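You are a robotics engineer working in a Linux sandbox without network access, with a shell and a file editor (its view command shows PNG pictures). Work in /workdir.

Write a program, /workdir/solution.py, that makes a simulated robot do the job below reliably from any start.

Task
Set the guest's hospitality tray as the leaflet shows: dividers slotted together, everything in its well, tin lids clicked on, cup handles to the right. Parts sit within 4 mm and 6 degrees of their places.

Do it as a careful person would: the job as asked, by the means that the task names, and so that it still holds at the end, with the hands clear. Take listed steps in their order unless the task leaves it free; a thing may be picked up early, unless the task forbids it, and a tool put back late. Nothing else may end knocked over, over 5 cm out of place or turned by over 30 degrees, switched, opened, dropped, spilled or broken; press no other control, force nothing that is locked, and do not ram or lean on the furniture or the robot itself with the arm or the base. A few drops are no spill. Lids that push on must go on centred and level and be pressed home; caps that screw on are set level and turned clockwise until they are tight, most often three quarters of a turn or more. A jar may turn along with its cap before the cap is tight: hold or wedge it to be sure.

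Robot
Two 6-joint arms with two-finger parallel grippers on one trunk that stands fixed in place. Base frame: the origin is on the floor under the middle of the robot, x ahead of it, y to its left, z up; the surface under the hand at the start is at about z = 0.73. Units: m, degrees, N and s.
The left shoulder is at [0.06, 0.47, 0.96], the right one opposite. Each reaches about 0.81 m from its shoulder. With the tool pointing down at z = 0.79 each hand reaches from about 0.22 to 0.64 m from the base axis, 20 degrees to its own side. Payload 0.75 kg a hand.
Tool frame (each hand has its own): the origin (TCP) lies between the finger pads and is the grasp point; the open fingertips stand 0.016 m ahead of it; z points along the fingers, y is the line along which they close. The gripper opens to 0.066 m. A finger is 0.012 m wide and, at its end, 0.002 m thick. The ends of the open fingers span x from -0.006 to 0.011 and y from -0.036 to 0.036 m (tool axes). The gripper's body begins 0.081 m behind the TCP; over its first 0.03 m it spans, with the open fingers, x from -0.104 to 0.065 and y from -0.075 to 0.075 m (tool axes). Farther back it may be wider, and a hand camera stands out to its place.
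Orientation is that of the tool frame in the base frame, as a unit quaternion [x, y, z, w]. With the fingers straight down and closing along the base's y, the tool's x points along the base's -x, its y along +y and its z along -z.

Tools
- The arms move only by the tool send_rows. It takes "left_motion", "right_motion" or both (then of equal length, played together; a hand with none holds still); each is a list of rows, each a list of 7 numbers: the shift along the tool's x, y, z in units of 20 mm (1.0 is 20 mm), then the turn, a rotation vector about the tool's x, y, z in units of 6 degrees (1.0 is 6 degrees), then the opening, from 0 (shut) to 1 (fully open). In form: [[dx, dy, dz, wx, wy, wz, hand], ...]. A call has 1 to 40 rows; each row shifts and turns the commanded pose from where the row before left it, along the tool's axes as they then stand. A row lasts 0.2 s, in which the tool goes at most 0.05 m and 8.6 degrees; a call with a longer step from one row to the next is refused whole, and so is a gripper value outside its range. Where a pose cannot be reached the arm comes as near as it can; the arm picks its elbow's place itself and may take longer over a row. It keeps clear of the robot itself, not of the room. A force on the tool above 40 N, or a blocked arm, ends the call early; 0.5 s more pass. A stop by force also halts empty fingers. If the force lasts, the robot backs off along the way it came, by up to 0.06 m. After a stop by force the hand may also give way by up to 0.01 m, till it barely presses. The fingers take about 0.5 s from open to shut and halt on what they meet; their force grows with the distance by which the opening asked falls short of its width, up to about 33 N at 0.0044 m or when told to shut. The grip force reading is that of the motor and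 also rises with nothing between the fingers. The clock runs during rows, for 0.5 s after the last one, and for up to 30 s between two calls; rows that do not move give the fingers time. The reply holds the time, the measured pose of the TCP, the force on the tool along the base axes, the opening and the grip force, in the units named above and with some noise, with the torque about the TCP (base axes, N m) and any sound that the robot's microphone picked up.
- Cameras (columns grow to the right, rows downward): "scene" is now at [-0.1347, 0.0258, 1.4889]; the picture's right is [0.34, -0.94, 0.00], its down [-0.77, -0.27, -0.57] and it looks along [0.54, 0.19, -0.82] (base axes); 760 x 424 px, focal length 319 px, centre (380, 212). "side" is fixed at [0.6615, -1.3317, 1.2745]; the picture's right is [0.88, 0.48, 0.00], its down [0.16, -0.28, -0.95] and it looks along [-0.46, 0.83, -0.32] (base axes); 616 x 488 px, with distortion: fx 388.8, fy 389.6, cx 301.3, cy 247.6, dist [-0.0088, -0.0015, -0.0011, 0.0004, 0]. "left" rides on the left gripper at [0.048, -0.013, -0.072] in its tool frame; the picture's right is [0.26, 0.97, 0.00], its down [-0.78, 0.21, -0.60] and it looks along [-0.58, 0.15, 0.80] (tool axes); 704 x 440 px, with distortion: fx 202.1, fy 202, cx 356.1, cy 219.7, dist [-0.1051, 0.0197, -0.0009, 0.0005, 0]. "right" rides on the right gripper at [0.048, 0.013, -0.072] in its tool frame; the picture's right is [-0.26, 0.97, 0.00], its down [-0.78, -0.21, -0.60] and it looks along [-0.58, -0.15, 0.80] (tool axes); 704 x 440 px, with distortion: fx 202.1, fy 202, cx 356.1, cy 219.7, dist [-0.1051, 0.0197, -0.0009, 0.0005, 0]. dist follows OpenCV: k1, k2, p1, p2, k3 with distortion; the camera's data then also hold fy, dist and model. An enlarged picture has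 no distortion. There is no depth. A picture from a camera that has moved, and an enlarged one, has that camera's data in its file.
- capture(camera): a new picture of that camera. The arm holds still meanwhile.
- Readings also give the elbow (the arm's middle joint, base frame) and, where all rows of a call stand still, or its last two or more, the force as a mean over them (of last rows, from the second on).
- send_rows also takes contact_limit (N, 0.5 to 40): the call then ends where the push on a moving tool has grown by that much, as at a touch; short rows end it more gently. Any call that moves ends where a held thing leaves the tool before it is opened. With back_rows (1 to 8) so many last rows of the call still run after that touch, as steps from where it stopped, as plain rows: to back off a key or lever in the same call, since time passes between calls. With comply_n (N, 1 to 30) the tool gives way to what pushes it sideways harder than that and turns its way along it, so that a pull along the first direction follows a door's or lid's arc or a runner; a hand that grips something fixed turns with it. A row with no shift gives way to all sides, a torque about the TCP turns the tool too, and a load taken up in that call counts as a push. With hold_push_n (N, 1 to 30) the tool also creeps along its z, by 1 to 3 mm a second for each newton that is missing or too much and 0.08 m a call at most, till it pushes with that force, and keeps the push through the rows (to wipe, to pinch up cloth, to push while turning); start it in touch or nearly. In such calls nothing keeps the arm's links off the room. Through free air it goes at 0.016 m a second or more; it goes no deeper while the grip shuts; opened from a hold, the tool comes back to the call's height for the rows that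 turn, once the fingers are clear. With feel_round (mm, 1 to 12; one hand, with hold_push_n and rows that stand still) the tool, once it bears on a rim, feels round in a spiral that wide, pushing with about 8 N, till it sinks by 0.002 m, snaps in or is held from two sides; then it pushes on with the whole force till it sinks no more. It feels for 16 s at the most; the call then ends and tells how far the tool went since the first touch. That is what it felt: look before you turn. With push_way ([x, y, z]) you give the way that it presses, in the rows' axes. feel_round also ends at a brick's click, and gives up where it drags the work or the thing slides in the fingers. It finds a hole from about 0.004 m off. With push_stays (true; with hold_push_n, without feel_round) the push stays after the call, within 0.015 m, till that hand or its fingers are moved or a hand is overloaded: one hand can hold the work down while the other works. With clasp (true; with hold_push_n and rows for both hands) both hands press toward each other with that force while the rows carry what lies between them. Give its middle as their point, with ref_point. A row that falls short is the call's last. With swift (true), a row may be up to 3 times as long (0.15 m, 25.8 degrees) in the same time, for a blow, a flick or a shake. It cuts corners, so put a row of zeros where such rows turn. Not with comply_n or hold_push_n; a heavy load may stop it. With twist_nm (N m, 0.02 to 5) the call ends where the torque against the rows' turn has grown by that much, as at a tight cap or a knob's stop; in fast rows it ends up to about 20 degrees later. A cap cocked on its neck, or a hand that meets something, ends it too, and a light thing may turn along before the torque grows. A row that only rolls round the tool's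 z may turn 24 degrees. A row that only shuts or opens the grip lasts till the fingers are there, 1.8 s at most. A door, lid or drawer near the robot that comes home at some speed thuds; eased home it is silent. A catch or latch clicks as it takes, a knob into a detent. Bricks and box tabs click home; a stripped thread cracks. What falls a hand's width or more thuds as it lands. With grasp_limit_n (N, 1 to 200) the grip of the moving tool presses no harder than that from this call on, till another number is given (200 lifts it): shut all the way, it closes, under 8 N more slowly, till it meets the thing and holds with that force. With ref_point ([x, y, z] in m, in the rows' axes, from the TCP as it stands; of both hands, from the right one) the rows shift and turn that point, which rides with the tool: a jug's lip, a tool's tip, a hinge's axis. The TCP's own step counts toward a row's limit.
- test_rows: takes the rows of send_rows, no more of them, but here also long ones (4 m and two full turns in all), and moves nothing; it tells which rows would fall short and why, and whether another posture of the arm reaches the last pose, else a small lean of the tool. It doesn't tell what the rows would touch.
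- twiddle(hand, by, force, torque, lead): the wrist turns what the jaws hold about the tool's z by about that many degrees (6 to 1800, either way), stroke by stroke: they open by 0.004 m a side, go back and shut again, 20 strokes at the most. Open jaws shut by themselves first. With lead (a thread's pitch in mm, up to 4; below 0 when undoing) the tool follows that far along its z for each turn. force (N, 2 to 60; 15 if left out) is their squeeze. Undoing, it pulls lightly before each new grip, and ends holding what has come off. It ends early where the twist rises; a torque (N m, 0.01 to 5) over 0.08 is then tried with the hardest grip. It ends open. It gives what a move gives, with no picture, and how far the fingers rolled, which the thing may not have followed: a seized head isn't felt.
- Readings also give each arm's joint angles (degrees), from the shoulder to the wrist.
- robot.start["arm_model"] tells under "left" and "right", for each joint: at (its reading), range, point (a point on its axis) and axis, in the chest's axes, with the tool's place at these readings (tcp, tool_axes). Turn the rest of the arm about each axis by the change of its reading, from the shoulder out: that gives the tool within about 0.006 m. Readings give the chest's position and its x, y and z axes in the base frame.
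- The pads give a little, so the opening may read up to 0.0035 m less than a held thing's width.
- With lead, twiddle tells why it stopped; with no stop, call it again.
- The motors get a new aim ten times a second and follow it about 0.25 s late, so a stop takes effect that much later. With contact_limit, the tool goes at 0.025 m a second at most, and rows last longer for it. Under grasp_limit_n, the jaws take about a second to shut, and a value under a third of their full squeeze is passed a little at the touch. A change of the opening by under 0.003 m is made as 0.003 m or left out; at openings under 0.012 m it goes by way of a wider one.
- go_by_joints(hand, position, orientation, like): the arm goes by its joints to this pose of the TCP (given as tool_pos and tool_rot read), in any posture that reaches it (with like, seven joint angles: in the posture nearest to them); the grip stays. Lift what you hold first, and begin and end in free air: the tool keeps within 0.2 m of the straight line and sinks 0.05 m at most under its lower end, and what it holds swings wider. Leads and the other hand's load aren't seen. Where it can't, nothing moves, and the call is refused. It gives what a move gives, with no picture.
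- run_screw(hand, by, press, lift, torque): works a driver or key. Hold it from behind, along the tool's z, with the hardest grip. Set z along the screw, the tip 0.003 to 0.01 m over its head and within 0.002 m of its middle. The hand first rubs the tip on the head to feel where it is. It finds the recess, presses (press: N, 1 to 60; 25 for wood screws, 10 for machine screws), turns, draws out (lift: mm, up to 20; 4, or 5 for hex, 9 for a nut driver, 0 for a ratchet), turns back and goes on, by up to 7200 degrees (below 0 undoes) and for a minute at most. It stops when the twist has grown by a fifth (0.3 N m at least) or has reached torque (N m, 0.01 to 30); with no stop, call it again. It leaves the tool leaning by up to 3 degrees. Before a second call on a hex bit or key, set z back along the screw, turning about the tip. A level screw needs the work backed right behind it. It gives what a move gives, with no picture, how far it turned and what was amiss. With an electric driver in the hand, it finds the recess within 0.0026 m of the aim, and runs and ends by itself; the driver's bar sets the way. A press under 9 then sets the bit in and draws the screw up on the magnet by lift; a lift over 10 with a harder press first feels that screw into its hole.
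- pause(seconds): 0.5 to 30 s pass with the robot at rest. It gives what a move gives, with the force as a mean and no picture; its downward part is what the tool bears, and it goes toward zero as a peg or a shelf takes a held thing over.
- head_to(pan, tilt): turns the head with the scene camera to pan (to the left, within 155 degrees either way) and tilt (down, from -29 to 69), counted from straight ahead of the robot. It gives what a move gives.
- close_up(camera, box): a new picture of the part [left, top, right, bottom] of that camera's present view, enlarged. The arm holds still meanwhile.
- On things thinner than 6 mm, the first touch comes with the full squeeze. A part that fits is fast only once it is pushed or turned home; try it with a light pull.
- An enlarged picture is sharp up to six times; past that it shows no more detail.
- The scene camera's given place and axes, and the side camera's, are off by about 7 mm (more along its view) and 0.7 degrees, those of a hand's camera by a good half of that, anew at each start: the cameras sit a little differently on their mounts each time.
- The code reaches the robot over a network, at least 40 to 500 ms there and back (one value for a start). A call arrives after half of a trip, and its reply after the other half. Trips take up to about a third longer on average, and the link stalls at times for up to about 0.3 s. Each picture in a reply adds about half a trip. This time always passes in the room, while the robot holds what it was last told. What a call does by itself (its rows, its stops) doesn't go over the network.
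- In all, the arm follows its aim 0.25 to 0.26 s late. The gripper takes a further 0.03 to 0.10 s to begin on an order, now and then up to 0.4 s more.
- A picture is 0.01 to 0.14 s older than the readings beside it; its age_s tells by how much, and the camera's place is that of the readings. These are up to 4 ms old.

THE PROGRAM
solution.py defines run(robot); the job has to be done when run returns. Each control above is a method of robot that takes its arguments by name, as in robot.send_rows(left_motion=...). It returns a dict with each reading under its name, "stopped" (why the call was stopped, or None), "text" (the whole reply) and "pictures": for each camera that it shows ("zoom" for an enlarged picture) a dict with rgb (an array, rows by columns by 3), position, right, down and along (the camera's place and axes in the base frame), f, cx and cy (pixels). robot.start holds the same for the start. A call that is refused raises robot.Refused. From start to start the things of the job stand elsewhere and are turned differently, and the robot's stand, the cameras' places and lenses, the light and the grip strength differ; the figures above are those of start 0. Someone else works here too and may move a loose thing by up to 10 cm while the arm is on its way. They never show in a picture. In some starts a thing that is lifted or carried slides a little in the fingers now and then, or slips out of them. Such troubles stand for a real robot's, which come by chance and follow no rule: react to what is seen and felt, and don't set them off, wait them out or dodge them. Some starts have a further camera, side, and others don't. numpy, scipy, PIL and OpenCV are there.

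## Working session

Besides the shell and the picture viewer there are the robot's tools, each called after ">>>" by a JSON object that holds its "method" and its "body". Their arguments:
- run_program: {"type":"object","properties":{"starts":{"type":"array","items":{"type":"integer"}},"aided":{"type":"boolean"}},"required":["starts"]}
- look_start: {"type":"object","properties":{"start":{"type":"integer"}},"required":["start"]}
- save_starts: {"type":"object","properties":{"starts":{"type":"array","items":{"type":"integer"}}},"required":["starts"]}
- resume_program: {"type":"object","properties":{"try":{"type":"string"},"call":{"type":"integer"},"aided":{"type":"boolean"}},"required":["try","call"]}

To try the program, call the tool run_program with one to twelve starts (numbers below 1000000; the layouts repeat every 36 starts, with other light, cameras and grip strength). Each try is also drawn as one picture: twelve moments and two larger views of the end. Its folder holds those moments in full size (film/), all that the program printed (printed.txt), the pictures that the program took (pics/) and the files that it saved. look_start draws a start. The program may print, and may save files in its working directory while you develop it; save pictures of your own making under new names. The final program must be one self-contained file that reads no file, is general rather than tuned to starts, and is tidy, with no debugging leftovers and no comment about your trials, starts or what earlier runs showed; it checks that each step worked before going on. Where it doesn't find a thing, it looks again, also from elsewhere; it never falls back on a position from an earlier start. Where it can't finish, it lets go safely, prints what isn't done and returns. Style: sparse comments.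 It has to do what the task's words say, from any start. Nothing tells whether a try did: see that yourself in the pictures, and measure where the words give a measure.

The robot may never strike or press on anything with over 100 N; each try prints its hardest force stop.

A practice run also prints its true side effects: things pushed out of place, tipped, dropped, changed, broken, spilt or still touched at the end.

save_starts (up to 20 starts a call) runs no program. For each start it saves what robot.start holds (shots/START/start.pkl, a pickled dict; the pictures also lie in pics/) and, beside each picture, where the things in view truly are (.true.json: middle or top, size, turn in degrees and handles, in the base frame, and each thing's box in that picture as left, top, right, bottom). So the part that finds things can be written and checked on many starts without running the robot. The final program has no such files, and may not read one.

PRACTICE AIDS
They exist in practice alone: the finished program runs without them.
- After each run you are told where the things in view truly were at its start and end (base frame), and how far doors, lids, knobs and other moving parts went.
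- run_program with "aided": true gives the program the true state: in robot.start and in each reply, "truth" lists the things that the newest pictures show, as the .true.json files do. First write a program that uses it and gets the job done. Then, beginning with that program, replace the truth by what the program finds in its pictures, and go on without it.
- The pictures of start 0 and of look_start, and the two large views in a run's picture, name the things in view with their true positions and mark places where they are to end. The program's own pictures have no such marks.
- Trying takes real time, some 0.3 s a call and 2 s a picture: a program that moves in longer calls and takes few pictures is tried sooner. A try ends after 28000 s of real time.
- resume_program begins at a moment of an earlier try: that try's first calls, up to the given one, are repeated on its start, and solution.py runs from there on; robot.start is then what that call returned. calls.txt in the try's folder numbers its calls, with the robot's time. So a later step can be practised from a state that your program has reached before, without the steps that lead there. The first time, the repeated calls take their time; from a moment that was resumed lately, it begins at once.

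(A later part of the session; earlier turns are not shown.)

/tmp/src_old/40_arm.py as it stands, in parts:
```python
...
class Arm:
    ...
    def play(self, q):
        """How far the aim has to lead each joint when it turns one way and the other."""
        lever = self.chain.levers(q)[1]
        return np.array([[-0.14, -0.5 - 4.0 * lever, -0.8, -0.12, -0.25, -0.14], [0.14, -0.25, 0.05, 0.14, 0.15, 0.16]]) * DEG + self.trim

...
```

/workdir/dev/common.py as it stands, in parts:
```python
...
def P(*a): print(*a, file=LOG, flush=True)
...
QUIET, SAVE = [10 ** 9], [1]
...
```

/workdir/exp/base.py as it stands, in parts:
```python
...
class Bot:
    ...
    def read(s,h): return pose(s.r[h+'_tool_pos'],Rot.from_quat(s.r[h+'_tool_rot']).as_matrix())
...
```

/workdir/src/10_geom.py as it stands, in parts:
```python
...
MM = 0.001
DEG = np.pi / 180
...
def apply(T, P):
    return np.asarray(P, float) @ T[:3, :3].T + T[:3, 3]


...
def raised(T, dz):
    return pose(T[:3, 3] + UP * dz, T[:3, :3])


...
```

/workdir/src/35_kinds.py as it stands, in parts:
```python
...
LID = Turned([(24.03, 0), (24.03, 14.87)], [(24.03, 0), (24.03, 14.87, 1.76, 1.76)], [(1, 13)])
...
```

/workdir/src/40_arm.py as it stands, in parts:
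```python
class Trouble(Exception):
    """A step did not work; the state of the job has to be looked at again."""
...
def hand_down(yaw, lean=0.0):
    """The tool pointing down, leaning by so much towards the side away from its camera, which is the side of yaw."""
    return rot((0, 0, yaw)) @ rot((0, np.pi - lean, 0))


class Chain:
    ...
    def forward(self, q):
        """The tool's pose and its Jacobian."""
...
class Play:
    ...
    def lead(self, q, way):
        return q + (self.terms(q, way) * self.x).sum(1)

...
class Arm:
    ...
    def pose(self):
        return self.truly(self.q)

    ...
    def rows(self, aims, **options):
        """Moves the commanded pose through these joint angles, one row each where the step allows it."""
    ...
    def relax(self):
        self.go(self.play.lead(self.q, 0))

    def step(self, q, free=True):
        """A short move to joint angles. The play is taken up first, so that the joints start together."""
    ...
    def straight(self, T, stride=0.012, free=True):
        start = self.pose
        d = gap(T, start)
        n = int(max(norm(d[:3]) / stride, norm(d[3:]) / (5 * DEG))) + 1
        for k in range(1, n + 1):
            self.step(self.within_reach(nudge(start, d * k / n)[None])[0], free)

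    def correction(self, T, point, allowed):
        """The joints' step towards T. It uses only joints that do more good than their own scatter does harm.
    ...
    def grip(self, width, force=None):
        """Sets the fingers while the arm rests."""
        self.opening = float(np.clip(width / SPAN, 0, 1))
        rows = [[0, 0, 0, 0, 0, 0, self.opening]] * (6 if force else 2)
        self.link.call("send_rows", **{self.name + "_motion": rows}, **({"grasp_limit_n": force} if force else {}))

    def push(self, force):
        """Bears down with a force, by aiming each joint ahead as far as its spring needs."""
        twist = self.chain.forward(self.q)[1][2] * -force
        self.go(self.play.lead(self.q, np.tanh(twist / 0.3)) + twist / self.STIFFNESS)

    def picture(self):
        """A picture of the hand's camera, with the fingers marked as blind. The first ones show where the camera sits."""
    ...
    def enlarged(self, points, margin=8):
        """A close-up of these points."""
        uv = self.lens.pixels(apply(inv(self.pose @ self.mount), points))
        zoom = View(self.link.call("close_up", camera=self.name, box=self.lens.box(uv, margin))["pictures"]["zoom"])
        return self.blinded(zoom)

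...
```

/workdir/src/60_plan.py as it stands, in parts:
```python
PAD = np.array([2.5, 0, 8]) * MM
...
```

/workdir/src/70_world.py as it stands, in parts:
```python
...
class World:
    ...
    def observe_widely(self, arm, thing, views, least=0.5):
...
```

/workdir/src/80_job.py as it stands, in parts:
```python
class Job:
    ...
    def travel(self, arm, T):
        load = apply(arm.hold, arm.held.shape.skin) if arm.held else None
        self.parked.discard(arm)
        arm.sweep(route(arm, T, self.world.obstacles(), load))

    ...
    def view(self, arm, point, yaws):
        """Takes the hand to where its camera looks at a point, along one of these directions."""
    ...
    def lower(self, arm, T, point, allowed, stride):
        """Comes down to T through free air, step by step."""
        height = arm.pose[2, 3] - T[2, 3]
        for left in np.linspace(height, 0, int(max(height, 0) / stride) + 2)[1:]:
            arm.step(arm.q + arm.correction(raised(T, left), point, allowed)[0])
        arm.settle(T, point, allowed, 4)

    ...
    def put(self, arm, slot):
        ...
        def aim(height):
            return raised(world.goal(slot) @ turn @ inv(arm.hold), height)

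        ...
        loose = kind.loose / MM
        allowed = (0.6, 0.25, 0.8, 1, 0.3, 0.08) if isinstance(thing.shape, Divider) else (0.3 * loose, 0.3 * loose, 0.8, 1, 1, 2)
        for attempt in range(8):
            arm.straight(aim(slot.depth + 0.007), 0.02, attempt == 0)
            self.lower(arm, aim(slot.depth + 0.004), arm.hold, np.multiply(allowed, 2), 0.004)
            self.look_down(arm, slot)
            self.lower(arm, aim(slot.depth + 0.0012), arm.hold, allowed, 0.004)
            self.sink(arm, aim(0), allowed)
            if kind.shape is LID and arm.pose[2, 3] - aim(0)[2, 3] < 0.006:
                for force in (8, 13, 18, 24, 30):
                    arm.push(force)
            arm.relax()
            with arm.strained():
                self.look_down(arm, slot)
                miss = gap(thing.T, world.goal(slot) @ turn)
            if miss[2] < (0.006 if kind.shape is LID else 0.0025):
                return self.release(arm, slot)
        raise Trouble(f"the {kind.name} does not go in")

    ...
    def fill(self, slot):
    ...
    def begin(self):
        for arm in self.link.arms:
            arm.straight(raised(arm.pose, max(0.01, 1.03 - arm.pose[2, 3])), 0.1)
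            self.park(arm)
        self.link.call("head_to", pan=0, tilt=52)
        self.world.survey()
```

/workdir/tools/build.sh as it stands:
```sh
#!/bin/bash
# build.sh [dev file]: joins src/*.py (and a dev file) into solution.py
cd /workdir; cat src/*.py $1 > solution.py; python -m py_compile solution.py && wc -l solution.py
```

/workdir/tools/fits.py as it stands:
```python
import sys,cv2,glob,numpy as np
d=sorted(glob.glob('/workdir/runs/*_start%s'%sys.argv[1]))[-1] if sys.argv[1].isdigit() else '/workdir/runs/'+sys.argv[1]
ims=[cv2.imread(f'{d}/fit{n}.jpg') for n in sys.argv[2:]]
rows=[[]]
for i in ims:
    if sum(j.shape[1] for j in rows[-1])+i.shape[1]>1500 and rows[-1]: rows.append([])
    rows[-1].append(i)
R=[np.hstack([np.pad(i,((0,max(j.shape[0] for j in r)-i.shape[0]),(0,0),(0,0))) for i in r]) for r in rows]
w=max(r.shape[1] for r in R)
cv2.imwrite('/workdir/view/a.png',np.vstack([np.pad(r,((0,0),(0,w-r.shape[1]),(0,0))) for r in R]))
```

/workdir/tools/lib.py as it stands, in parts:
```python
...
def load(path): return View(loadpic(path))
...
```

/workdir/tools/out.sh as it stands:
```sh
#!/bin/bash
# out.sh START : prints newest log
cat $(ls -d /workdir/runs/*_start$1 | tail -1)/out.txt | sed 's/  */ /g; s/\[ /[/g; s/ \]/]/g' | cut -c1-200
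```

View /workdir/view/a.png

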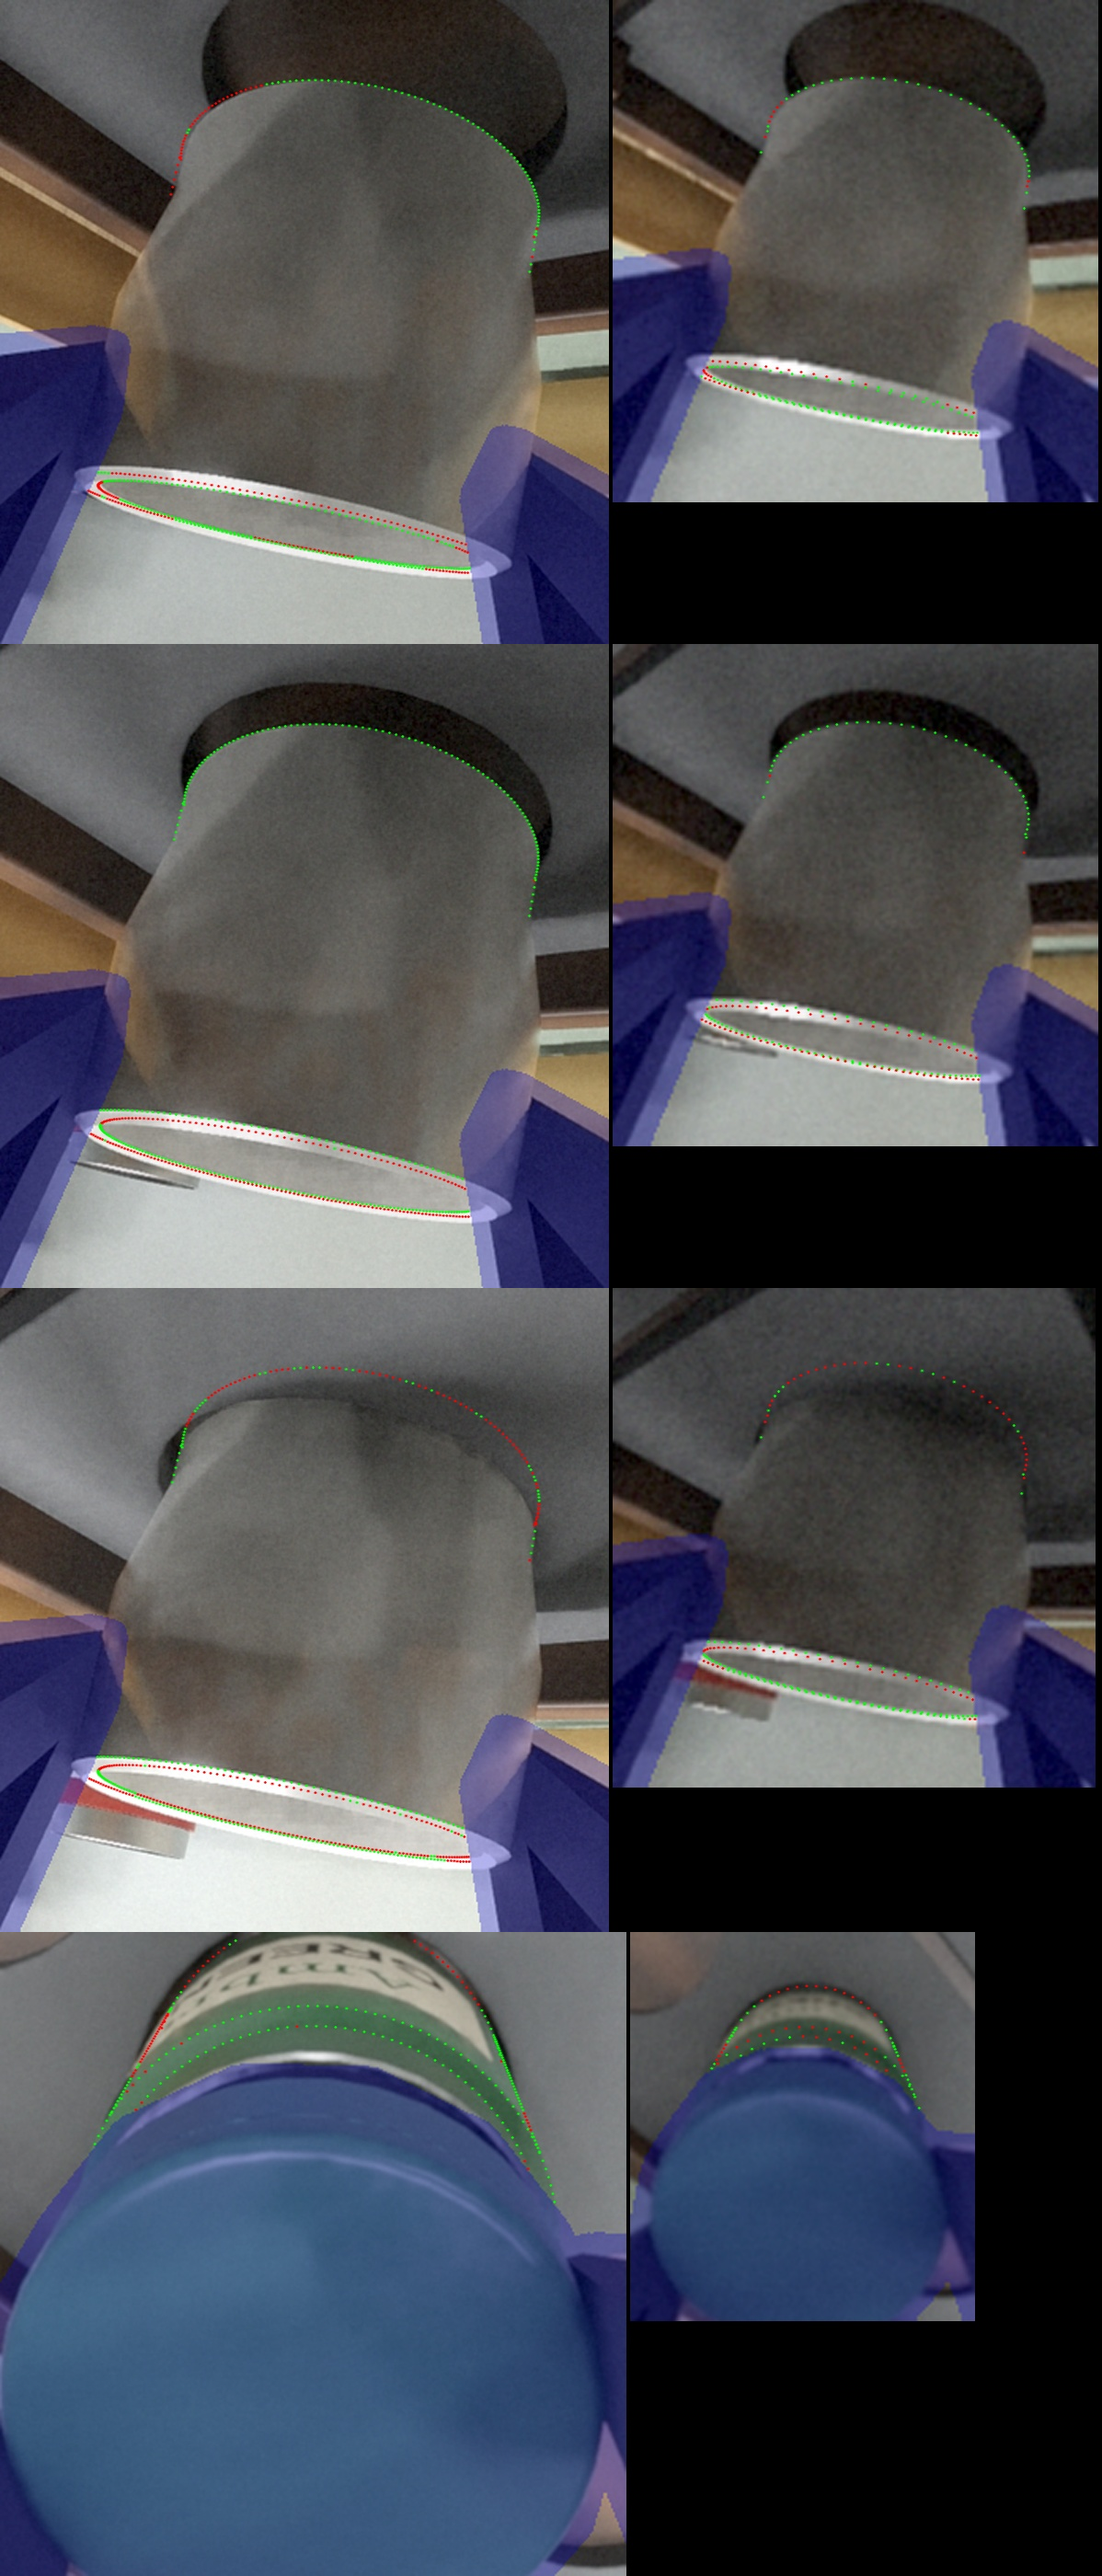

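```bash
cd /workdir; python - <<'E'
p='src/80_job.py'; s=open(p).read()
s=s.replace("""            if kind.shape is LID and arm.pose[2, 3] - aim(0)[2, 3] < 0.006:
                for force in (8, 13, 18, 24, 30):
                    arm.push(force)
""","")
open(p,'w').write(s)
E
cat > dev/lid.py <<'E'
def run(robot):
    job = Job(robot); w = job.world
    job.begin(); QUIET[0] = 0
    try:
        for i in (8, 11):
            while w.slots[i].thing is None: job.fill(w.slots[i])
        arm = job.link.arms[1]; lid = w.slots[11].thing; tin = w.slots[8].thing
        R = arm.pose[:3, :3]
        def side(name):
            T = pose(R=hand_down(np.arctan2(-R[1, 0], -R[0, 0]) + np.pi, 45 * DEG))
            job.view(arm, apply(lid.T, (0, 0, 0)), np.arange(0, 360, 20) * DEG)
            w.observe_widely(arm, w.tray, [arm.picture()])
            z = arm.enlarged(apply(lid.T, lid.shape.skin), 8)
            cv2.imwrite(name + '.png', z.rgb[..., ::-1])
            w.observe_widely(arm, lid, [z]); w.observe_widely(arm, tin, [z])
            P(name, 'lid-tin', (lid.T[:3, 3] - tin.T[:3, 3]) * 1000)
        side('before')
        for forces in ((4, 8, 12), (12, 16, 20)):
            arm.grip(0, 40)
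            T = pose(apply(lid.T, (0, 0, lid.shape.height)) - R @ np.array([3, 0, 16.6]) * MM, R)
            job.travel(arm, raised(T, 0.02))
            job.lower(arm, raised(T, 0.002), pose(PAD), (0.8, 0.8, 0.7, 2, 2, 2), 0.007)
            for f in forces:
                arm.push(f)
                P('z', (arm.pose[2, 3] - T[2, 3]) * 1000, [k for k in job.link.state if 'sound' in k or 'heard' in k], job.link.state['text'][:300] if f == 12 else '')
            arm.relax()
            P('z', (arm.pose[2, 3] - T[2, 3]) * 1000)
            arm.straight(raised(arm.pose, 0.03), 0.016)
            side('after%d' % f)
        P(list(job.link.state), job.link.state['text'])
    except Exception:
        P(traceback.format_exc())
E
(cat dev/common.py dev/lid.py) > /tmp/dev.py; tools/build.sh /tmp/dev.py
```

```text
1911 solution.py
```

>>> {"method": "run_program", "body": {"starts": [9]}}

```text
start 9: the program ran to its end; ended at 230 s after 182 calls; force stops 0; side effects: none; picture: runs/021_start9/film.png
truly, at the start (base frame, m): hospitality tray middle [0.352, -0.043, 0.743], turned -91.0 degrees; long divider middle [0.523, -0.04, 0.751], turned -85.0 degrees; short divider middle [0.363, -0.257, 0.751], turned 0.0 degrees; strong coffee capsule middle [0.323, -0.324, 0.744], turned 48.0 degrees; strong coffee capsule middle [0.315, -0.427, 0.744], turned 104.0 degrees; mild coffee capsule middle [0.698, -0.316, 0.744], turned 174.0 degrees; mild coffee capsule middle [0.58, -0.278, 0.744], turned 13.0 degrees; milk portion middle [0.606, -0.439, 0.743], turned 122.0 degrees; milk portion middle [0.654, -0.247, 0.743], turned 121.0 degrees; green tea tin middle [0.52, -0.392, 0.76], turned -86.0 degrees; breakfast tea tin middle [0.486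, -0.318, 0.76], turned -79.0 degrees; sugar bowl middle [0.646, 0.352, 0.753], turned -106.0 degrees; sugar bowl lid middle [0.528, 0.444, 0.744], turned -52.0 degrees; saucer middle [0.284, 0.263, 0.74], turned -83.0 degrees; coffee cup middle [0.43, 0.196, 0.758], turned -2.0 degrees; saucer middle [0.293, 0.412, 0.74], turned 64.0 degrees
truly, at the end (base frame, m): hospitality tray middle [0.352, -0.043, 0.743], turned -91.0 degrees; long divider middle [0.523, -0.04, 0.751], turned -85.0 degrees; short divider middle [0.363, -0.257, 0.751], turned 0.0 degrees; strong coffee capsule middle [0.323, -0.324, 0.744], turned 48.0 degrees; strong coffee capsule middle [0.315, -0.427, 0.744], turned 104.0 degrees; mild coffee capsule middle [0.698, -0.316, 0.744], turned 174.0 degrees; mild coffee capsule middle [0.58, -0.278, 0.744], turned 13.0 degrees; milk portion middle [0.606, -0.439, 0.743], turned 122.0 degrees; milk portion middle [0.654, -0.247, 0.743], turned 121.0 degrees; green tea tin middle [0.411, -0.031, 0.768], turned -16.0 degrees; breakfast tea tin middle [0.551, -0.32, 0.76], turned -79.0 degrees; sugar bowl middle [0.646, 0.352, 0.753], turned -106.0 degrees; sugar bowl lid middle [0.528, 0.444, 0.744], turned -52.0 degrees; saucer middle [0.284, 0.263, 0.74], turned -83.0 degrees; coffee cup middle [0.43, 0.196, 0.758], turned -2.0 degrees; saucer middle [0.293, 0.412, 0.74], turned 64.0 degrees
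```

```bash
cd /workdir; tools/out.sh 9 | grep -v "straight\|travel\| fit.* m0.[789]\|lower" | tail -n +13; cd runs/021_start9; python -c "
import cv2,numpy as np
cv2.imwrite('/workdir/view/a.png',np.hstack([cv2.resize(cv2.imread(n+'.png'),None,fx=.7,fy=.7) for n in ('before','after12','after20')]))"
```

```text
 HELD [-0.75 0.02 0.05 0.4 -0.28 0.] w 47.3
PUT c92 green lid [-13. 59.25 57.45]
 fit42 c96 tin m0.69 n193 rms0.38 d [0.13 0.08 0.05 0.02 -0.01 0.] sd [0.09 0.11 0.3]
 look_down c96 True thing-goal [-1.32 0.6 24.75] tilt 0.4 w 47.3
 fit44 c106 tray m0.54 n625 rms0.52 d [1.27 0.43 -0.11 0.05 -0.05 0.07] sd [0.12 0.24 0.23]
 fit45 c106 tin m0.61 n123 rms0.48 d [-0.71 0.25 0.02 0.02 0.01 0.] sd [0.07 0.09 0.32]
 look_down c106 True thing-goal [-0.95 -0.77 12.97] tilt 0.5 w 47.3
 push c119 5 at [417.46 -26.27 788.02] F [9.1 11.3 16.1]
 sink c120 err [0.32 -0.03 0.59 0.06 0.32 -0.33] F [-0.3 -1.8 13.9]
 fit48 c123 tin m0.64 n160 rms0.49 d [-0.59 -0.02 0.03 -0.01 -0.06 -0.] sd [0.07 0.07 0.3]
 look_down c123 True thing-goal [1.2 0.36 1.03] tilt 0.6 w 47.3
 grip c124 w 54.2 f 0.1
 PLACED green lid [-0.1 0.22 0.57 -0.66 0.44 89.68] tilt 0.7 t 165
 fit53 c133 tin m0.63 n72 rms0.47 d [0.13 -0.49 -0.03 0. 0. -0.01] sd [0.13 0.08 0.23]
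before lid-tin [-0.38 -0.52 52.11]
 grip c134 w 0.0 f 26.1
 push c146 4 at [418.89 -25.15 819.01] F [6.4 8.2 13.2]
z -0.6392244663842028 [] 
 push c147 8 at [418.88 -25.37 819.12] F [2.7 3.5 17.4]
z -0.5214785557343671 [] 
 push c148 12 at [418.86 -25.48 819.02] F [10.2 12.6 25.5]
z -0.6219734492003415 [] clock: 189.6
left_tool_pos: [0.2576, 0.6994, 1.034]
left_tool_rot: [-0.247, 0.969, 0.006, 0.008]
left_wrist_force: [0.9, 0.2, 0.4]
left_ft_torque: [-0.01, 0.0, 0.02]
left_gripper_width: 0.066
left_grip_force: 0.1
left_joint angles: [-49.2, -11.1, 0.0, 107.3, 0.0, 82.7, -20.7]
left_elbow: [0.0599, 0.
z -0.21382973705696973
 fit56 c156 tin m0.68 n81 rms0.44 d [0.03 -0.25 -0.02 0.01 -0. -0.01] sd [0.13 0.08 0.2]
after12 lid-tin [-0.46 -0.4 52.27]
 grip c157 w 0.0 f 23.4
 push c172 12 at [417.8 -26.57 818.64] F [8.5 8.3 22.3]
z -1.1831057221095564 [] clock: 218.7
left_tool_pos: [0.2576, 0.6994, 1.034]
left_tool_rot: [-0.246, 0.969, 0.006, 0.008]
left_wrist_force: [-0.1, 0.6, 0.0]
left_ft_torque: [0.03, 0.02, -0.01]
left_gripper_width: 0.066
left_grip_force: 0.1
left_joint angles: [-49.2, -11.1, 0.0, 107.3, 0.0, 82.7, -20.7]
left_elbow: [0.0599, 
 push c173 16 at [417.83 -26.73 818.67] F [11.4 13.2 29.4]
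z -1.1529267315850689 [] 
 push c174 20 at [417.9 -26.86 818.65] F [5.8 6.5 33.4]
z -1.1683947291477592 [] 
z -1.1238621056315345
 fit59 c182 tin m0.59 n86 rms0.56 d [-0.19 -0.08 0. 0. 0.01 0.] sd [0.13 0.12 0.2]
after20 lid-tin [-0.4 -0.28 52.3]
['stopped', 'text', 'clock', 'left_tool_pos', 'left_tool_rot', 'left_wrist_force', 'left_ft_torque', 'left_gripper_width', 'left_grip_force', 'left_joint angles', 'left_elbow', 'right_tool_pos', 'righ
left_tool_pos: [0.2576, 0.6994, 1.034]
left_tool_rot: [-0.246, 0.969, 0.006, 0.008]
left_wrist_force: [0.7, -0.6, -0.2]
left_ft_torque: [0.0, -0.02, -0.02]
left_gripper_width: 0.066
left_grip_force: 0.1
left_joint angles: [-49.2, -11.1, 0.0, 107.3, 0.0, 82.7, -20.7]
left_elbow: [0.0599, 0.47, 1.2658]
right_tool_pos: [0.3957, -0.0634, 0.8067]
right_tool_rot: [-0.515, 0.851, 0.046, 0.092]
right_wrist_force: [2.6, 2.2, 4.1]
right_ft_torque: [-0.17, 0.17, -0.01]
right_gripper_width: 0.066
right_grip_force: 0.0
right_joint angles: [49.9, 37.9, 0.0, 83.8, 2.1, 46.6, -13.8]
right_elbow: [0.209, -0.2929, 1.1599]
chest position: [-0.0001, -0.0001, 0.96]
chest axes: [[1.0, 0.0, 0.0], [0.0, 1.0, 0.0], [0.0, 0.0, 1.0]]
head pan, tilt: [0.1, 52.1]
```

View /workdir/view/a.png

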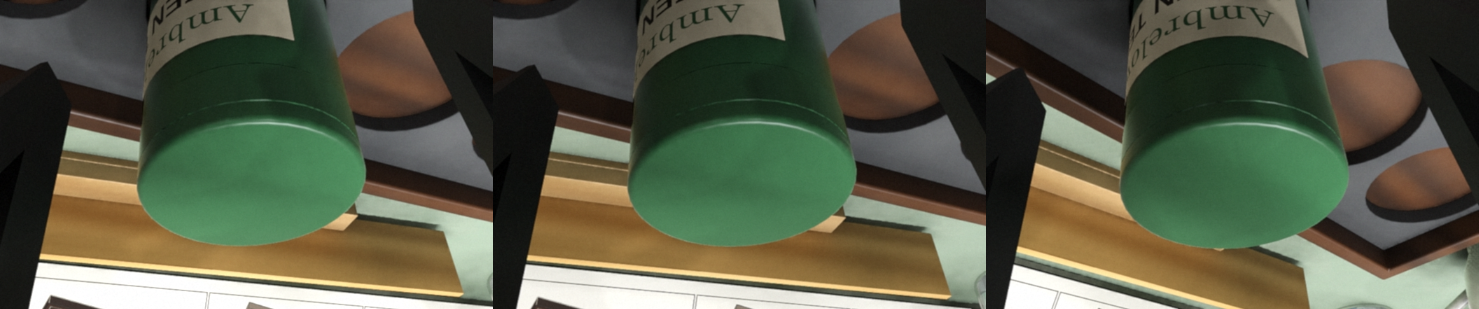

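```bash
cd /workdir; grep -n "!!\|PLACED\|drift" runs/021_start9/out.txt | cut -c1-200; grep -n "'stopped', 'text'" runs/021_start9/out.txt | cut -c200-700; grep -h "fit4[3-5] \|fit4[89] \|fit5[0-3] " runs/021_start9/out.txt; python tools/fits.py 9 44 ; cp view/a.png view/b.png
```

```text
41:  PLACED green tin [ -0.79   1.01  -1.31   0.21   0.53 160.11] tilt 0.4 t 104
75:  PLACED green lid [-0.1   0.22  0.57 -0.66  0.44 89.68] tilt 0.7 t 165
'right_tool_rot', 'right_wrist_force', 'right_ft_torque', 'right_gripper_width', 'right_grip_force', 'right_joint angles', 'right_elbow', 'chest position', 'chest axes', 'head pan, tilt', 'pictures'] clock: 228.8
     fit43 c106 lid      m0.87 n281 rms0.41 d [-0.01  0.02 -0.04  0.02  0.01  0.  ] sd [0.08 0.05 0.13]
     fit44 c106 tray     m0.54 n625 rms0.52 d [ 1.27  0.43 -0.11  0.05 -0.05  0.07] sd [0.12 0.24 0.23]
     fit45 c106 tin      m0.61 n123 rms0.48 d [-0.71  0.25  0.02  0.02  0.01  0.  ] sd [0.07 0.09 0.32]
     fit48 c123 tin      m0.64 n160 rms0.49 d [-0.59 -0.02  0.03 -0.01 -0.06 -0.  ] sd [0.07 0.07 0.3 ]
     fit49 c128 tray     m0.92 n918 rms0.36 d [-0.71 -0.04 -0.31  0.02  0.03 -0.02] sd [0.13 0.19 0.15]
     fit50 c129 lid      m0.80 n276 rms0.40 d [-2.01 -1.14 -0.47  0.09  0.18 -0.  ] sd [0.08 0.06 0.13]
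     fit51 c132 tray     m0.97 n941 rms0.34 d [ 0.53 -0.35  0.25 -0.08  0.   -0.06] sd [0.12 0.15 0.14]
     fit52 c133 lid      m0.76 n279 rms0.44 d [-0.16  0.19  0.64 -0.03 -0.37  0.01] sd [0.13 0.08 0.1 ]
     fit53 c133 tin      m0.63 n72 rms0.47 d [ 0.13 -0.49 -0.03  0.    0.   -0.01] sd [0.13 0.08 0.23]
```

```bash
cd /workdir; cat > dev/lid.py <<'E'
def run(robot):
    job = Job(robot); w = job.world
    job.begin(); QUIET[0] = 10**9
    def truth():
        t = job.link.state.get('truth')
        return [x for x in t if 'green' in str(x) or 'tin lid' in str(x)]
    try:
        while w.slots[8].thing is None: job.fill(w.slots[8])
        def sink(arm, T, allowed):
            while arm.pose[2, 3] - T[2, 3] > 0.0005:
                z = arm.pose[2, 3]
                arm.step(arm.q + arm.correction(raised(T, z - T[2, 3] - 0.002), arm.hold, allowed)[0], free=False)
                P('z %.2f' % ((arm.pose[2, 3] - T[2, 3]) * 1000), arm.force)
                if z - arm.pose[2, 3] < 0.0005 and z - T[2, 3] < 0.005: break
            for i, f in enumerate((0, 3, 7, 12, 17)):
                if f:
                    twist = arm.chain.forward(arm.q)[1][2] * -f
                    arm.rows([arm.play.lead(arm.q, np.tanh(twist / 0.3)) + twist / arm.STIFFNESS])
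                    P('push', f, 'z %.2f' % ((arm.pose[2, 3] - T[2, 3]) * 1000), arm.force, [l for l in job.link.state['text'].split('\n') if l.split(':')[0] not in job.link.state])
                arm.relax()
                z = arm.enlarged(apply(arm.pose @ arm.hold, arm.held.shape.skin), 30); cv2.imwrite('d%d.png' % i, z.rgb[..., ::-1])
                P('down', truth())
                T0 = arm.pose
                arm.straight(raised(T0, 0.004))
                z = arm.enlarged(apply(arm.pose @ arm.hold, arm.held.shape.skin), 30); cv2.imwrite('u%d.png' % i, z.rgb[..., ::-1])
                P('up', truth())
                arm.straight(raised(T0, 0.001), free=False)
            raise Trouble('done')
        job.sink = sink
        job.fill(w.slots[11])
    except Exception:
        P(traceback.format_exc()[-200:])
E
(cat dev/common.py dev/lid.py) > /tmp/dev.py; tools/build.sh /tmp/dev.py
```

```text
1911 solution.py
```

>>> {"method": "run_program", "body": {"starts": [9], "aided": true}}

```text
start 9: the program ran to its end; ended at 203 s after 168 calls; force stops 0; side effects: welcome tin1 is still touched; welcome lid1 is still touched; picture: runs/022_start9/film.png
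truly, at the start (base frame, m): hospitality tray middle [0.352, -0.043, 0.743], turned -91.0 degrees; long divider middle [0.523, -0.04, 0.751], turned -85.0 degrees; short divider middle [0.363, -0.257, 0.751], turned 0.0 degrees; strong coffee capsule middle [0.323, -0.324, 0.744], turned 48.0 degrees; strong coffee capsule middle [0.315, -0.427, 0.744], turned 104.0 degrees; mild coffee capsule middle [0.698, -0.316, 0.744], turned 174.0 degrees; mild coffee capsule middle [0.58, -0.278, 0.744], turned 13.0 degrees; milk portion middle [0.606, -0.439, 0.743], turned 122.0 degrees; milk portion middle [0.654, -0.247, 0.743], turned 121.0 degrees; green tea tin middle [0.52, -0.392, 0.76], turned -86.0 degrees; breakfast tea tin middle [0.486, -0.318, 0.76], turned -79.0 degrees; sugar bowl middle [0.646, 0.352, 0.753], turned -106.0 degrees; sugar bowl lid middle [0.528, 0.444, 0.744], turned -52.0 degrees; saucer middle [0.284, 0.263, 0.74], turned -83.0 degrees; coffee cup middle [0.43, 0.196, 0.758], turned -2.0 degrees; saucer middle [0.293, 0.412, 0.74], turned 64.0 degrees
truly, at the end (base frame, m): hospitality tray middle [0.352, -0.043, 0.743], turned -91.0 degrees; long divider middle [0.523, -0.04, 0.751], turned -85.0 degrees; short divider middle [0.363, -0.257, 0.751], turned 0.0 degrees; strong coffee capsule middle [0.323, -0.324, 0.744], turned 48.0 degrees; strong coffee capsule middle [0.315, -0.427, 0.744], turned 104.0 degrees; mild coffee capsule middle [0.698, -0.316, 0.744], turned 174.0 degrees; mild coffee capsule middle [0.58, -0.278, 0.744], turned 13.0 degrees; milk portion middle [0.606, -0.439, 0.743], turned 122.0 degrees; milk portion middle [0.654, -0.247, 0.743], turned 121.0 degrees; green tea tin middle [0.41, -0.032, 0.768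], turned -17.0 degrees; breakfast tea tin middle [0.486, -0.318, 0.76], turned -79.0 degrees; sugar bowl middle [0.646, 0.352, 0.753], turned -106.0 degrees; sugar bowl lid middle [0.528, 0.444, 0.744], turned -52.0 degrees; saucer middle [0.284, 0.263, 0.74], turned -83.0 degrees; coffee cup middle [0.43, 0.196, 0.758], turned -2.0 degrees; saucer middle [0.293, 0.412, 0.74], turned 64.0 degrees
```

```bash
cd /workdir; grep -v "straight\|travel\| fit.* m0.[789]\|lower" runs/022_start9/out.txt | tail -n +12 | cut -c1-420; cd runs/022_start9; python -c "
import cv2,numpy as np
cv2.imwrite('/workdir/view/a.png',np.vstack([np.hstack([cv2.resize(cv2.imread(a+'%d.png'%i)[:260,100:600],None,fx=.6,fy=.6) for i in range(5)]) for a in 'du']))"
```

```text
    grip c94 w 47.3 f 19.2
  HELD [ 0.75  0.12  0.64  0.07  0.58 -0.  ] w 47.3
PUT c99 green lid [-13.    59.25  57.45]
    look_down c104 True thing-goal [-0.98  0.7  24.2 ] tilt 0.5 w 47.3
    look_down c111 True thing-goal [ 0.29  0.5  14.95] tilt 0.4 w 47.3
z 10.25 [-0.7 -2.1  4.1]
z 8.90 [-4.7 -4.4  0.4]
z 6.87 [-6.8 -7.6  2.6]
z 6.12 [ 0.3 -1.   2.3]
z 2.80 [-10.6 -12.    0.8]
z 2.20 [-1.4 -1.1  6.6]
z 2.10 [1.1 1.6 7. ]
down [{'name': 'green tea tin', 'centre': [0.412, -0.031, 0.768], 'size': [0.048, 0.048, 0.06], 'yaw': -17.0, 'tilt': 0, 'foot_top_z': [0.738, 0.798]}]
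up [{'name': 'green tea tin', 'centre': [0.412, -0.031, 0.768], 'size': [0.048, 0.048, 0.06], 'yaw': -17.0, 'tilt': 0, 'foot_top_z': [0.738, 0.798]}]
push 3 z 0.84 [10.8 11.4 13.6] []
down [{'name': 'green tea tin', 'centre': [0.412, -0.03, 0.768], 'size': [0.048, 0.048, 0.06], 'yaw': -17.0, 'tilt': 0, 'foot_top_z': [0.738, 0.798]}]
up [{'name': 'green tea tin', 'centre': [0.411, -0.031, 0.771], 'size': [0.048, 0.048, 0.06], 'yaw': -17.0, 'tilt': 1, 'foot_top_z': [0.74, 0.801]}]
push 7 z 0.81 [ -7.1 -10.9   9.7] []
down [{'name': 'green tea tin', 'centre': [0.411, -0.032, 0.768], 'size': [0.048, 0.048, 0.06], 'yaw': -17.0, 'tilt': 0, 'foot_top_z': [0.738, 0.798]}]
up [{'name': 'green tea tin', 'centre': [0.411, -0.032, 0.771], 'size': [0.048, 0.048, 0.06], 'yaw': -17.0, 'tilt': 0, 'foot_top_z': [0.741, 0.801]}]
push 12 z -0.35 [ 9.5 10.8 19.9] []
down [{'name': 'green tea tin', 'centre': [0.411, -0.031, 0.768], 'size': [0.048, 0.048, 0.06], 'yaw': -17.0, 'tilt': 0, 'foot_top_z': [0.738, 0.798]}]
up [{'name': 'green tea tin', 'centre': [0.41, -0.032, 0.771], 'size': [0.048, 0.048, 0.06], 'yaw': -17.0, 'tilt': 0, 'foot_top_z': [0.741, 0.801]}]
push 17 z -2.59 [ 8.6 10.4 20.1] []
down [{'name': 'green tea tin', 'centre': [0.41, -0.032, 0.768], 'size': [0.048, 0.048, 0.06], 'yaw': -17.0, 'tilt': 0, 'foot_top_z': [0.738, 0.798]}]
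up [{'name': 'green tea tin', 'centre': [0.411, -0.031, 0.773], 'size': [0.048, 0.048, 0.06], 'yaw': -17.0, 'tilt': 0, 'foot_top_z': [0.743, 0.804]}]
le "solution.py", line 1746, in put
    self.sink(arm, aim(0), allowed)
    ~~~~~~~~~^^^^^^^^^^^^^^^^^^^^^^
  File "solution.py", line 1907, in sink
    raise Trouble('done')
<run_path>.Trouble: done
```

View /workdir/view/a.png

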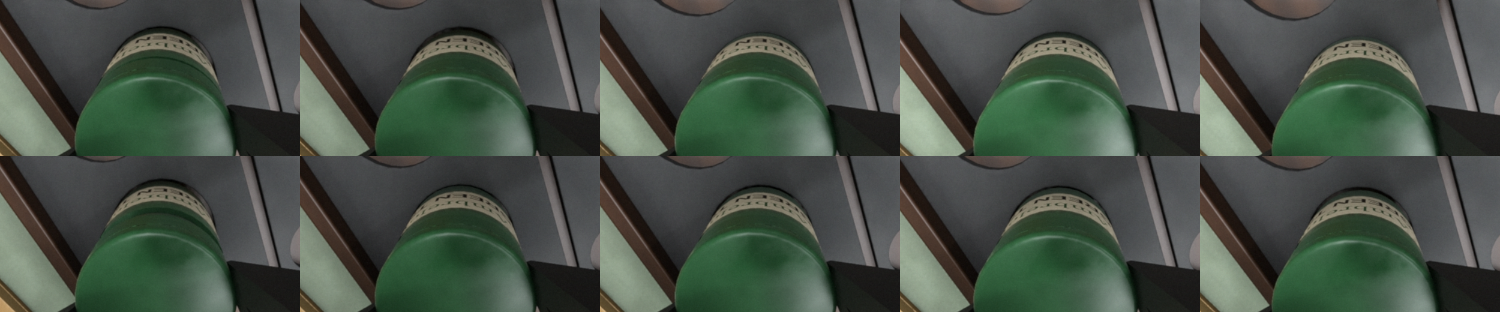

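View /workdir/view/b.png

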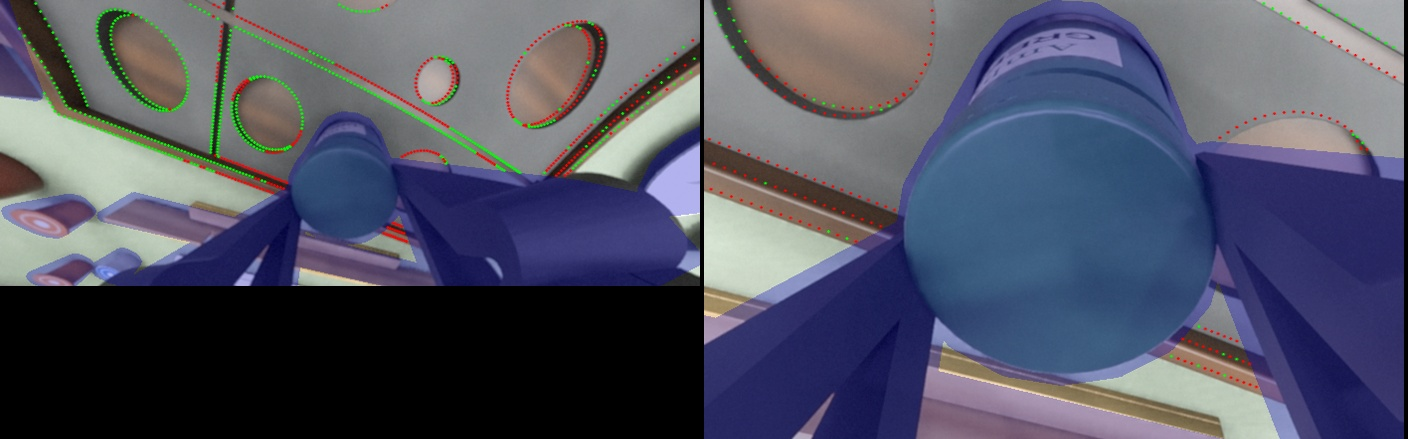

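```bash
cd /workdir; sed -n '/PUT c92/,/push c119/p' runs/021_start9/out.txt | sed 's/  */ /g' | cut -c1-170; python - <<'E'
import pickle,numpy as np
np.set_printoptions(precision=2,suppress=True,linewidth=200)
S=pickle.load(open('runs/021_start9/steps.pkl','rb'))
for s in S:
    if 94<=s['c']<=112: print(s['c'],np.degrees(s['want']-s['q0']),np.degrees(s['q']-s['want']),s['F'])
E
```

```text
PUT c92 green lid [-13. 59.25 57.45]
 travel c94 right [419.08 -24.63 830.84] err [-1.19 0.27 1.18 0.28 -0. 0.19]
 fit40 c96 lid m0.87 n281 rms0.43 d [-0.03 -0.06 -0.02 0.09 0.07 -0. ] sd [0.08 0.06 0.14]
 fit41 c96 tray m0.89 n1017 rms0.43 d [-0.04 -0.48 0.42 -0.03 0.03 0.09] sd [0.11 0.17 0.15]
 fit42 c96 tin m0.69 n193 rms0.38 d [ 0.13 0.08 0.05 0.02 -0.01 0. ] sd [0.09 0.11 0.3 ]
 look_down c96 True thing-goal [-1.32 0.6 24.75] tilt 0.4 w 47.3
 straight c98 err [ 1.68 -0.37 -0.66 0. -0.12 -0.11] F [-12.1 -12.7 0.7] w 47.3
 lower c104 err [-0.45 -0.12 -1.02 0.08 0.45 -0.22]
 fit43 c106 lid m0.87 n281 rms0.41 d [-0.01 0.02 -0.04 0.02 0.01 0. ] sd [0.08 0.05 0.13]
 fit44 c106 tray m0.54 n625 rms0.52 d [ 1.27 0.43 -0.11 0.05 -0.05 0.07] sd [0.12 0.24 0.23]
 fit45 c106 tin m0.61 n123 rms0.48 d [-0.71 0.25 0.02 0.02 0.01 0. ] sd [0.07 0.09 0.32]
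 look_down c106 True thing-goal [-0.95 -0.77 12.97] tilt 0.5 w 47.3
 lower c112 err [ 0.21 0.16 -0.29 0.17 0.26 0.29]
 push c119 5 at [417.46 -26.27 788.02] F [ 9.1 11.3 16.1]
94 [ 3.15  4.44 -8.22  0.03  3.92  3.45] [ 0.05 -0.48  0.7   0.17 -0.44 -0.17] [-11.3 -15.   -0.1]
98 [-0.03  0.93 -0.3  -0.29 -0.36  0.11] [-0.12  0.2  -0.26 -0.09 -0.02  0.02] [-12.1 -12.7   0.7]
99 [ 0.    0.26  0.    0.41  0.   -0.19] [-0.03  0.32 -0.05 -0.26 -0.06 -0.11] [-7.7 -9.4  2.2]
101 [ 0.   -0.31  0.    0.35  0.15  0.09] [ 0.01 -0.2   0.   -0.09 -0.07  0.22] [11.3 13.3 -3.1]
103 [0.   0.25 0.   0.   0.   0.24] [-0.   -0.3   0.11 -0.   -0.27  0.16] [1.3 2.2 3.4]
104 [ 0.    0.21  0.    0.09  0.24 -0.58] [ 0.02  0.01  0.18  0.01 -0.14  0.18] [ -7.2 -10.4   0.9]
108 [ 0.    0.18  0.    0.   -0.44 -0.68] [-0.02  0.08 -0.1   0.02 -0.24  0.18] [ 0.5 -1.7  3.1]
109 [0.   0.   0.   0.   0.32 0.  ] [ 0.04  0.08 -0.07 -0.01  0.18  0.02] [-5.  -5.2 -1.7]
110 [ 0.    0.    0.   -0.12 -0.15  0.26] [-0.03 -0.06  0.06 -0.07 -0.48  0.03] [6.6 8.2 0.5]
111 [0.   0.   0.   0.14 0.45 0.  ] [ 0.02 -0.   -0.03 -0.03  0.21  0.06] [-2.3 -2.9 -0.8]
112 [ 0.    0.    0.    0.   -0.16 -0.2 ] [ 0.01  0.01 -0.02 -0.05 -0.05 -0.19] [1.7 1.8 0.2]
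```

```bash
cd /workdir; cat tools/lib.py | head -40; ls runs/021_start9/pics | head -50 | tr '\n' ' '; cat runs/021_start9/pics/$(ls runs/021_start9/pics | grep right.json | head -1)
```

```text
import glob, json, pickle, sys
for f in sorted(glob.glob('/workdir/src/*.py')):
    exec(compile(open(f).read(), f, 'exec'), globals())
np.set_printoptions(precision=4, suppress=True, linewidth=200)
def loadpic(path):
    p=json.load(open(path.replace('.png','.json')))
    p['rgb']=cv2.cvtColor(cv2.imread(path),cv2.COLOR_BGR2RGB)
    return p
def load(path): return View(loadpic(path))
def show(name,rgb): cv2.imwrite('/workdir/view/'+name+'.png',cv2.cvtColor(np.ascontiguousarray(rgb),cv2.COLOR_RGB2BGR))
def overlay(view,items,k=1.5,gamma=0.7,crop=None):
    im=cv2.resize((255*(view.rgb/255.)**gamma).astype(np.uint8),None,fx=k,fy=k,interpolation=cv2.INTER_CUBIC)
    for shape,T,C,mask in items:
        uv,n,J=sample(shape,T,view,C,mask,step_for(shape,T,view,C,3))
        if not len(uv): continue
        o,w=view.edges(uv,n,2)
        for p,a,b in zip(uv,o,w):
            cv2.circle(im,tuple(np.rint(((p+0.5)*k-0.5)*16).astype(int)),10,(0,255,0) if b>0 and abs(a)<1 else (255,0,0),-1,cv2.LINE_AA,4)
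    if crop: im=im[int(crop[1]*k):int(crop[3]*k),int(crop[0]*k):int(crop[2]*k)]
    return im
def grid(ims,cols=2):
    h=max(i.shape[0] for i in ims); w=max(i.shape[1] for i in ims); rows=(len(ims)+cols-1)//cols
    M=np.zeros((rows*h,cols*w,3),np.uint8)
    for k,i in enumerate(ims): M[(k//cols)*h:(k//cols)*h+i.shape[0],(k%cols)*w:(k%cols)*w+i.shape[1]]=i
    return M
def mmdeg(d): return np.r_[d[:3]/MM,d[3:]/DEG].round(2)
def pano(s):
    return View(pickle.load(open(sorted(glob.glob(f'/workdir/runs/*_start{s}/pano.pkl'))[-1],'rb')))
000_left.json 000_left.png 000_right.json 000_right.png 000_scene.json 000_scene.png 000_side.json 000_side.png 012_scene.json 012_scene.png 013_zoom.json 013_zoom.png 014_zoom.json 014_zoom.png 015_zoom.json 015_zoom.png 016_zoom.json 016_zoom.png 017_zoom.json 017_zoom.png 018_zoom.json 018_zoom.png 022_right.json 022_right.png 026_right.json 026_right.png 030_right.json 030_right.png 034_zoom.json 034_zoom.png 037_zoom.json 037_zoom.png 050_zoom.json 050_zoom.png 054_right.json 054_right.png 055_zoom.json 055_zoom.png 064_right.json 064_right.png 065_zoom.json 065_zoom.png 083_right.json 083_right.png 084_zoom.json 084_zoom.png 091_right.json 091_right.png 092_zoom.json 092_zoom.png {"position": [0.3543, -0.2635, 1.1245], "right": [0.2537, 0.9673, -0.0079], "down": [0.7812, -0.2, 0.5914], "along": [0.5704, -0.1562, -0.8064], "f": 202.1, "cx": 356.1, "cy": 219.7, "fy": 202.0, "dist": [-0.1051, 0.0197, -0.0009, 0.0005, 0], "model": "radial", "age_s": 0.033}
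```

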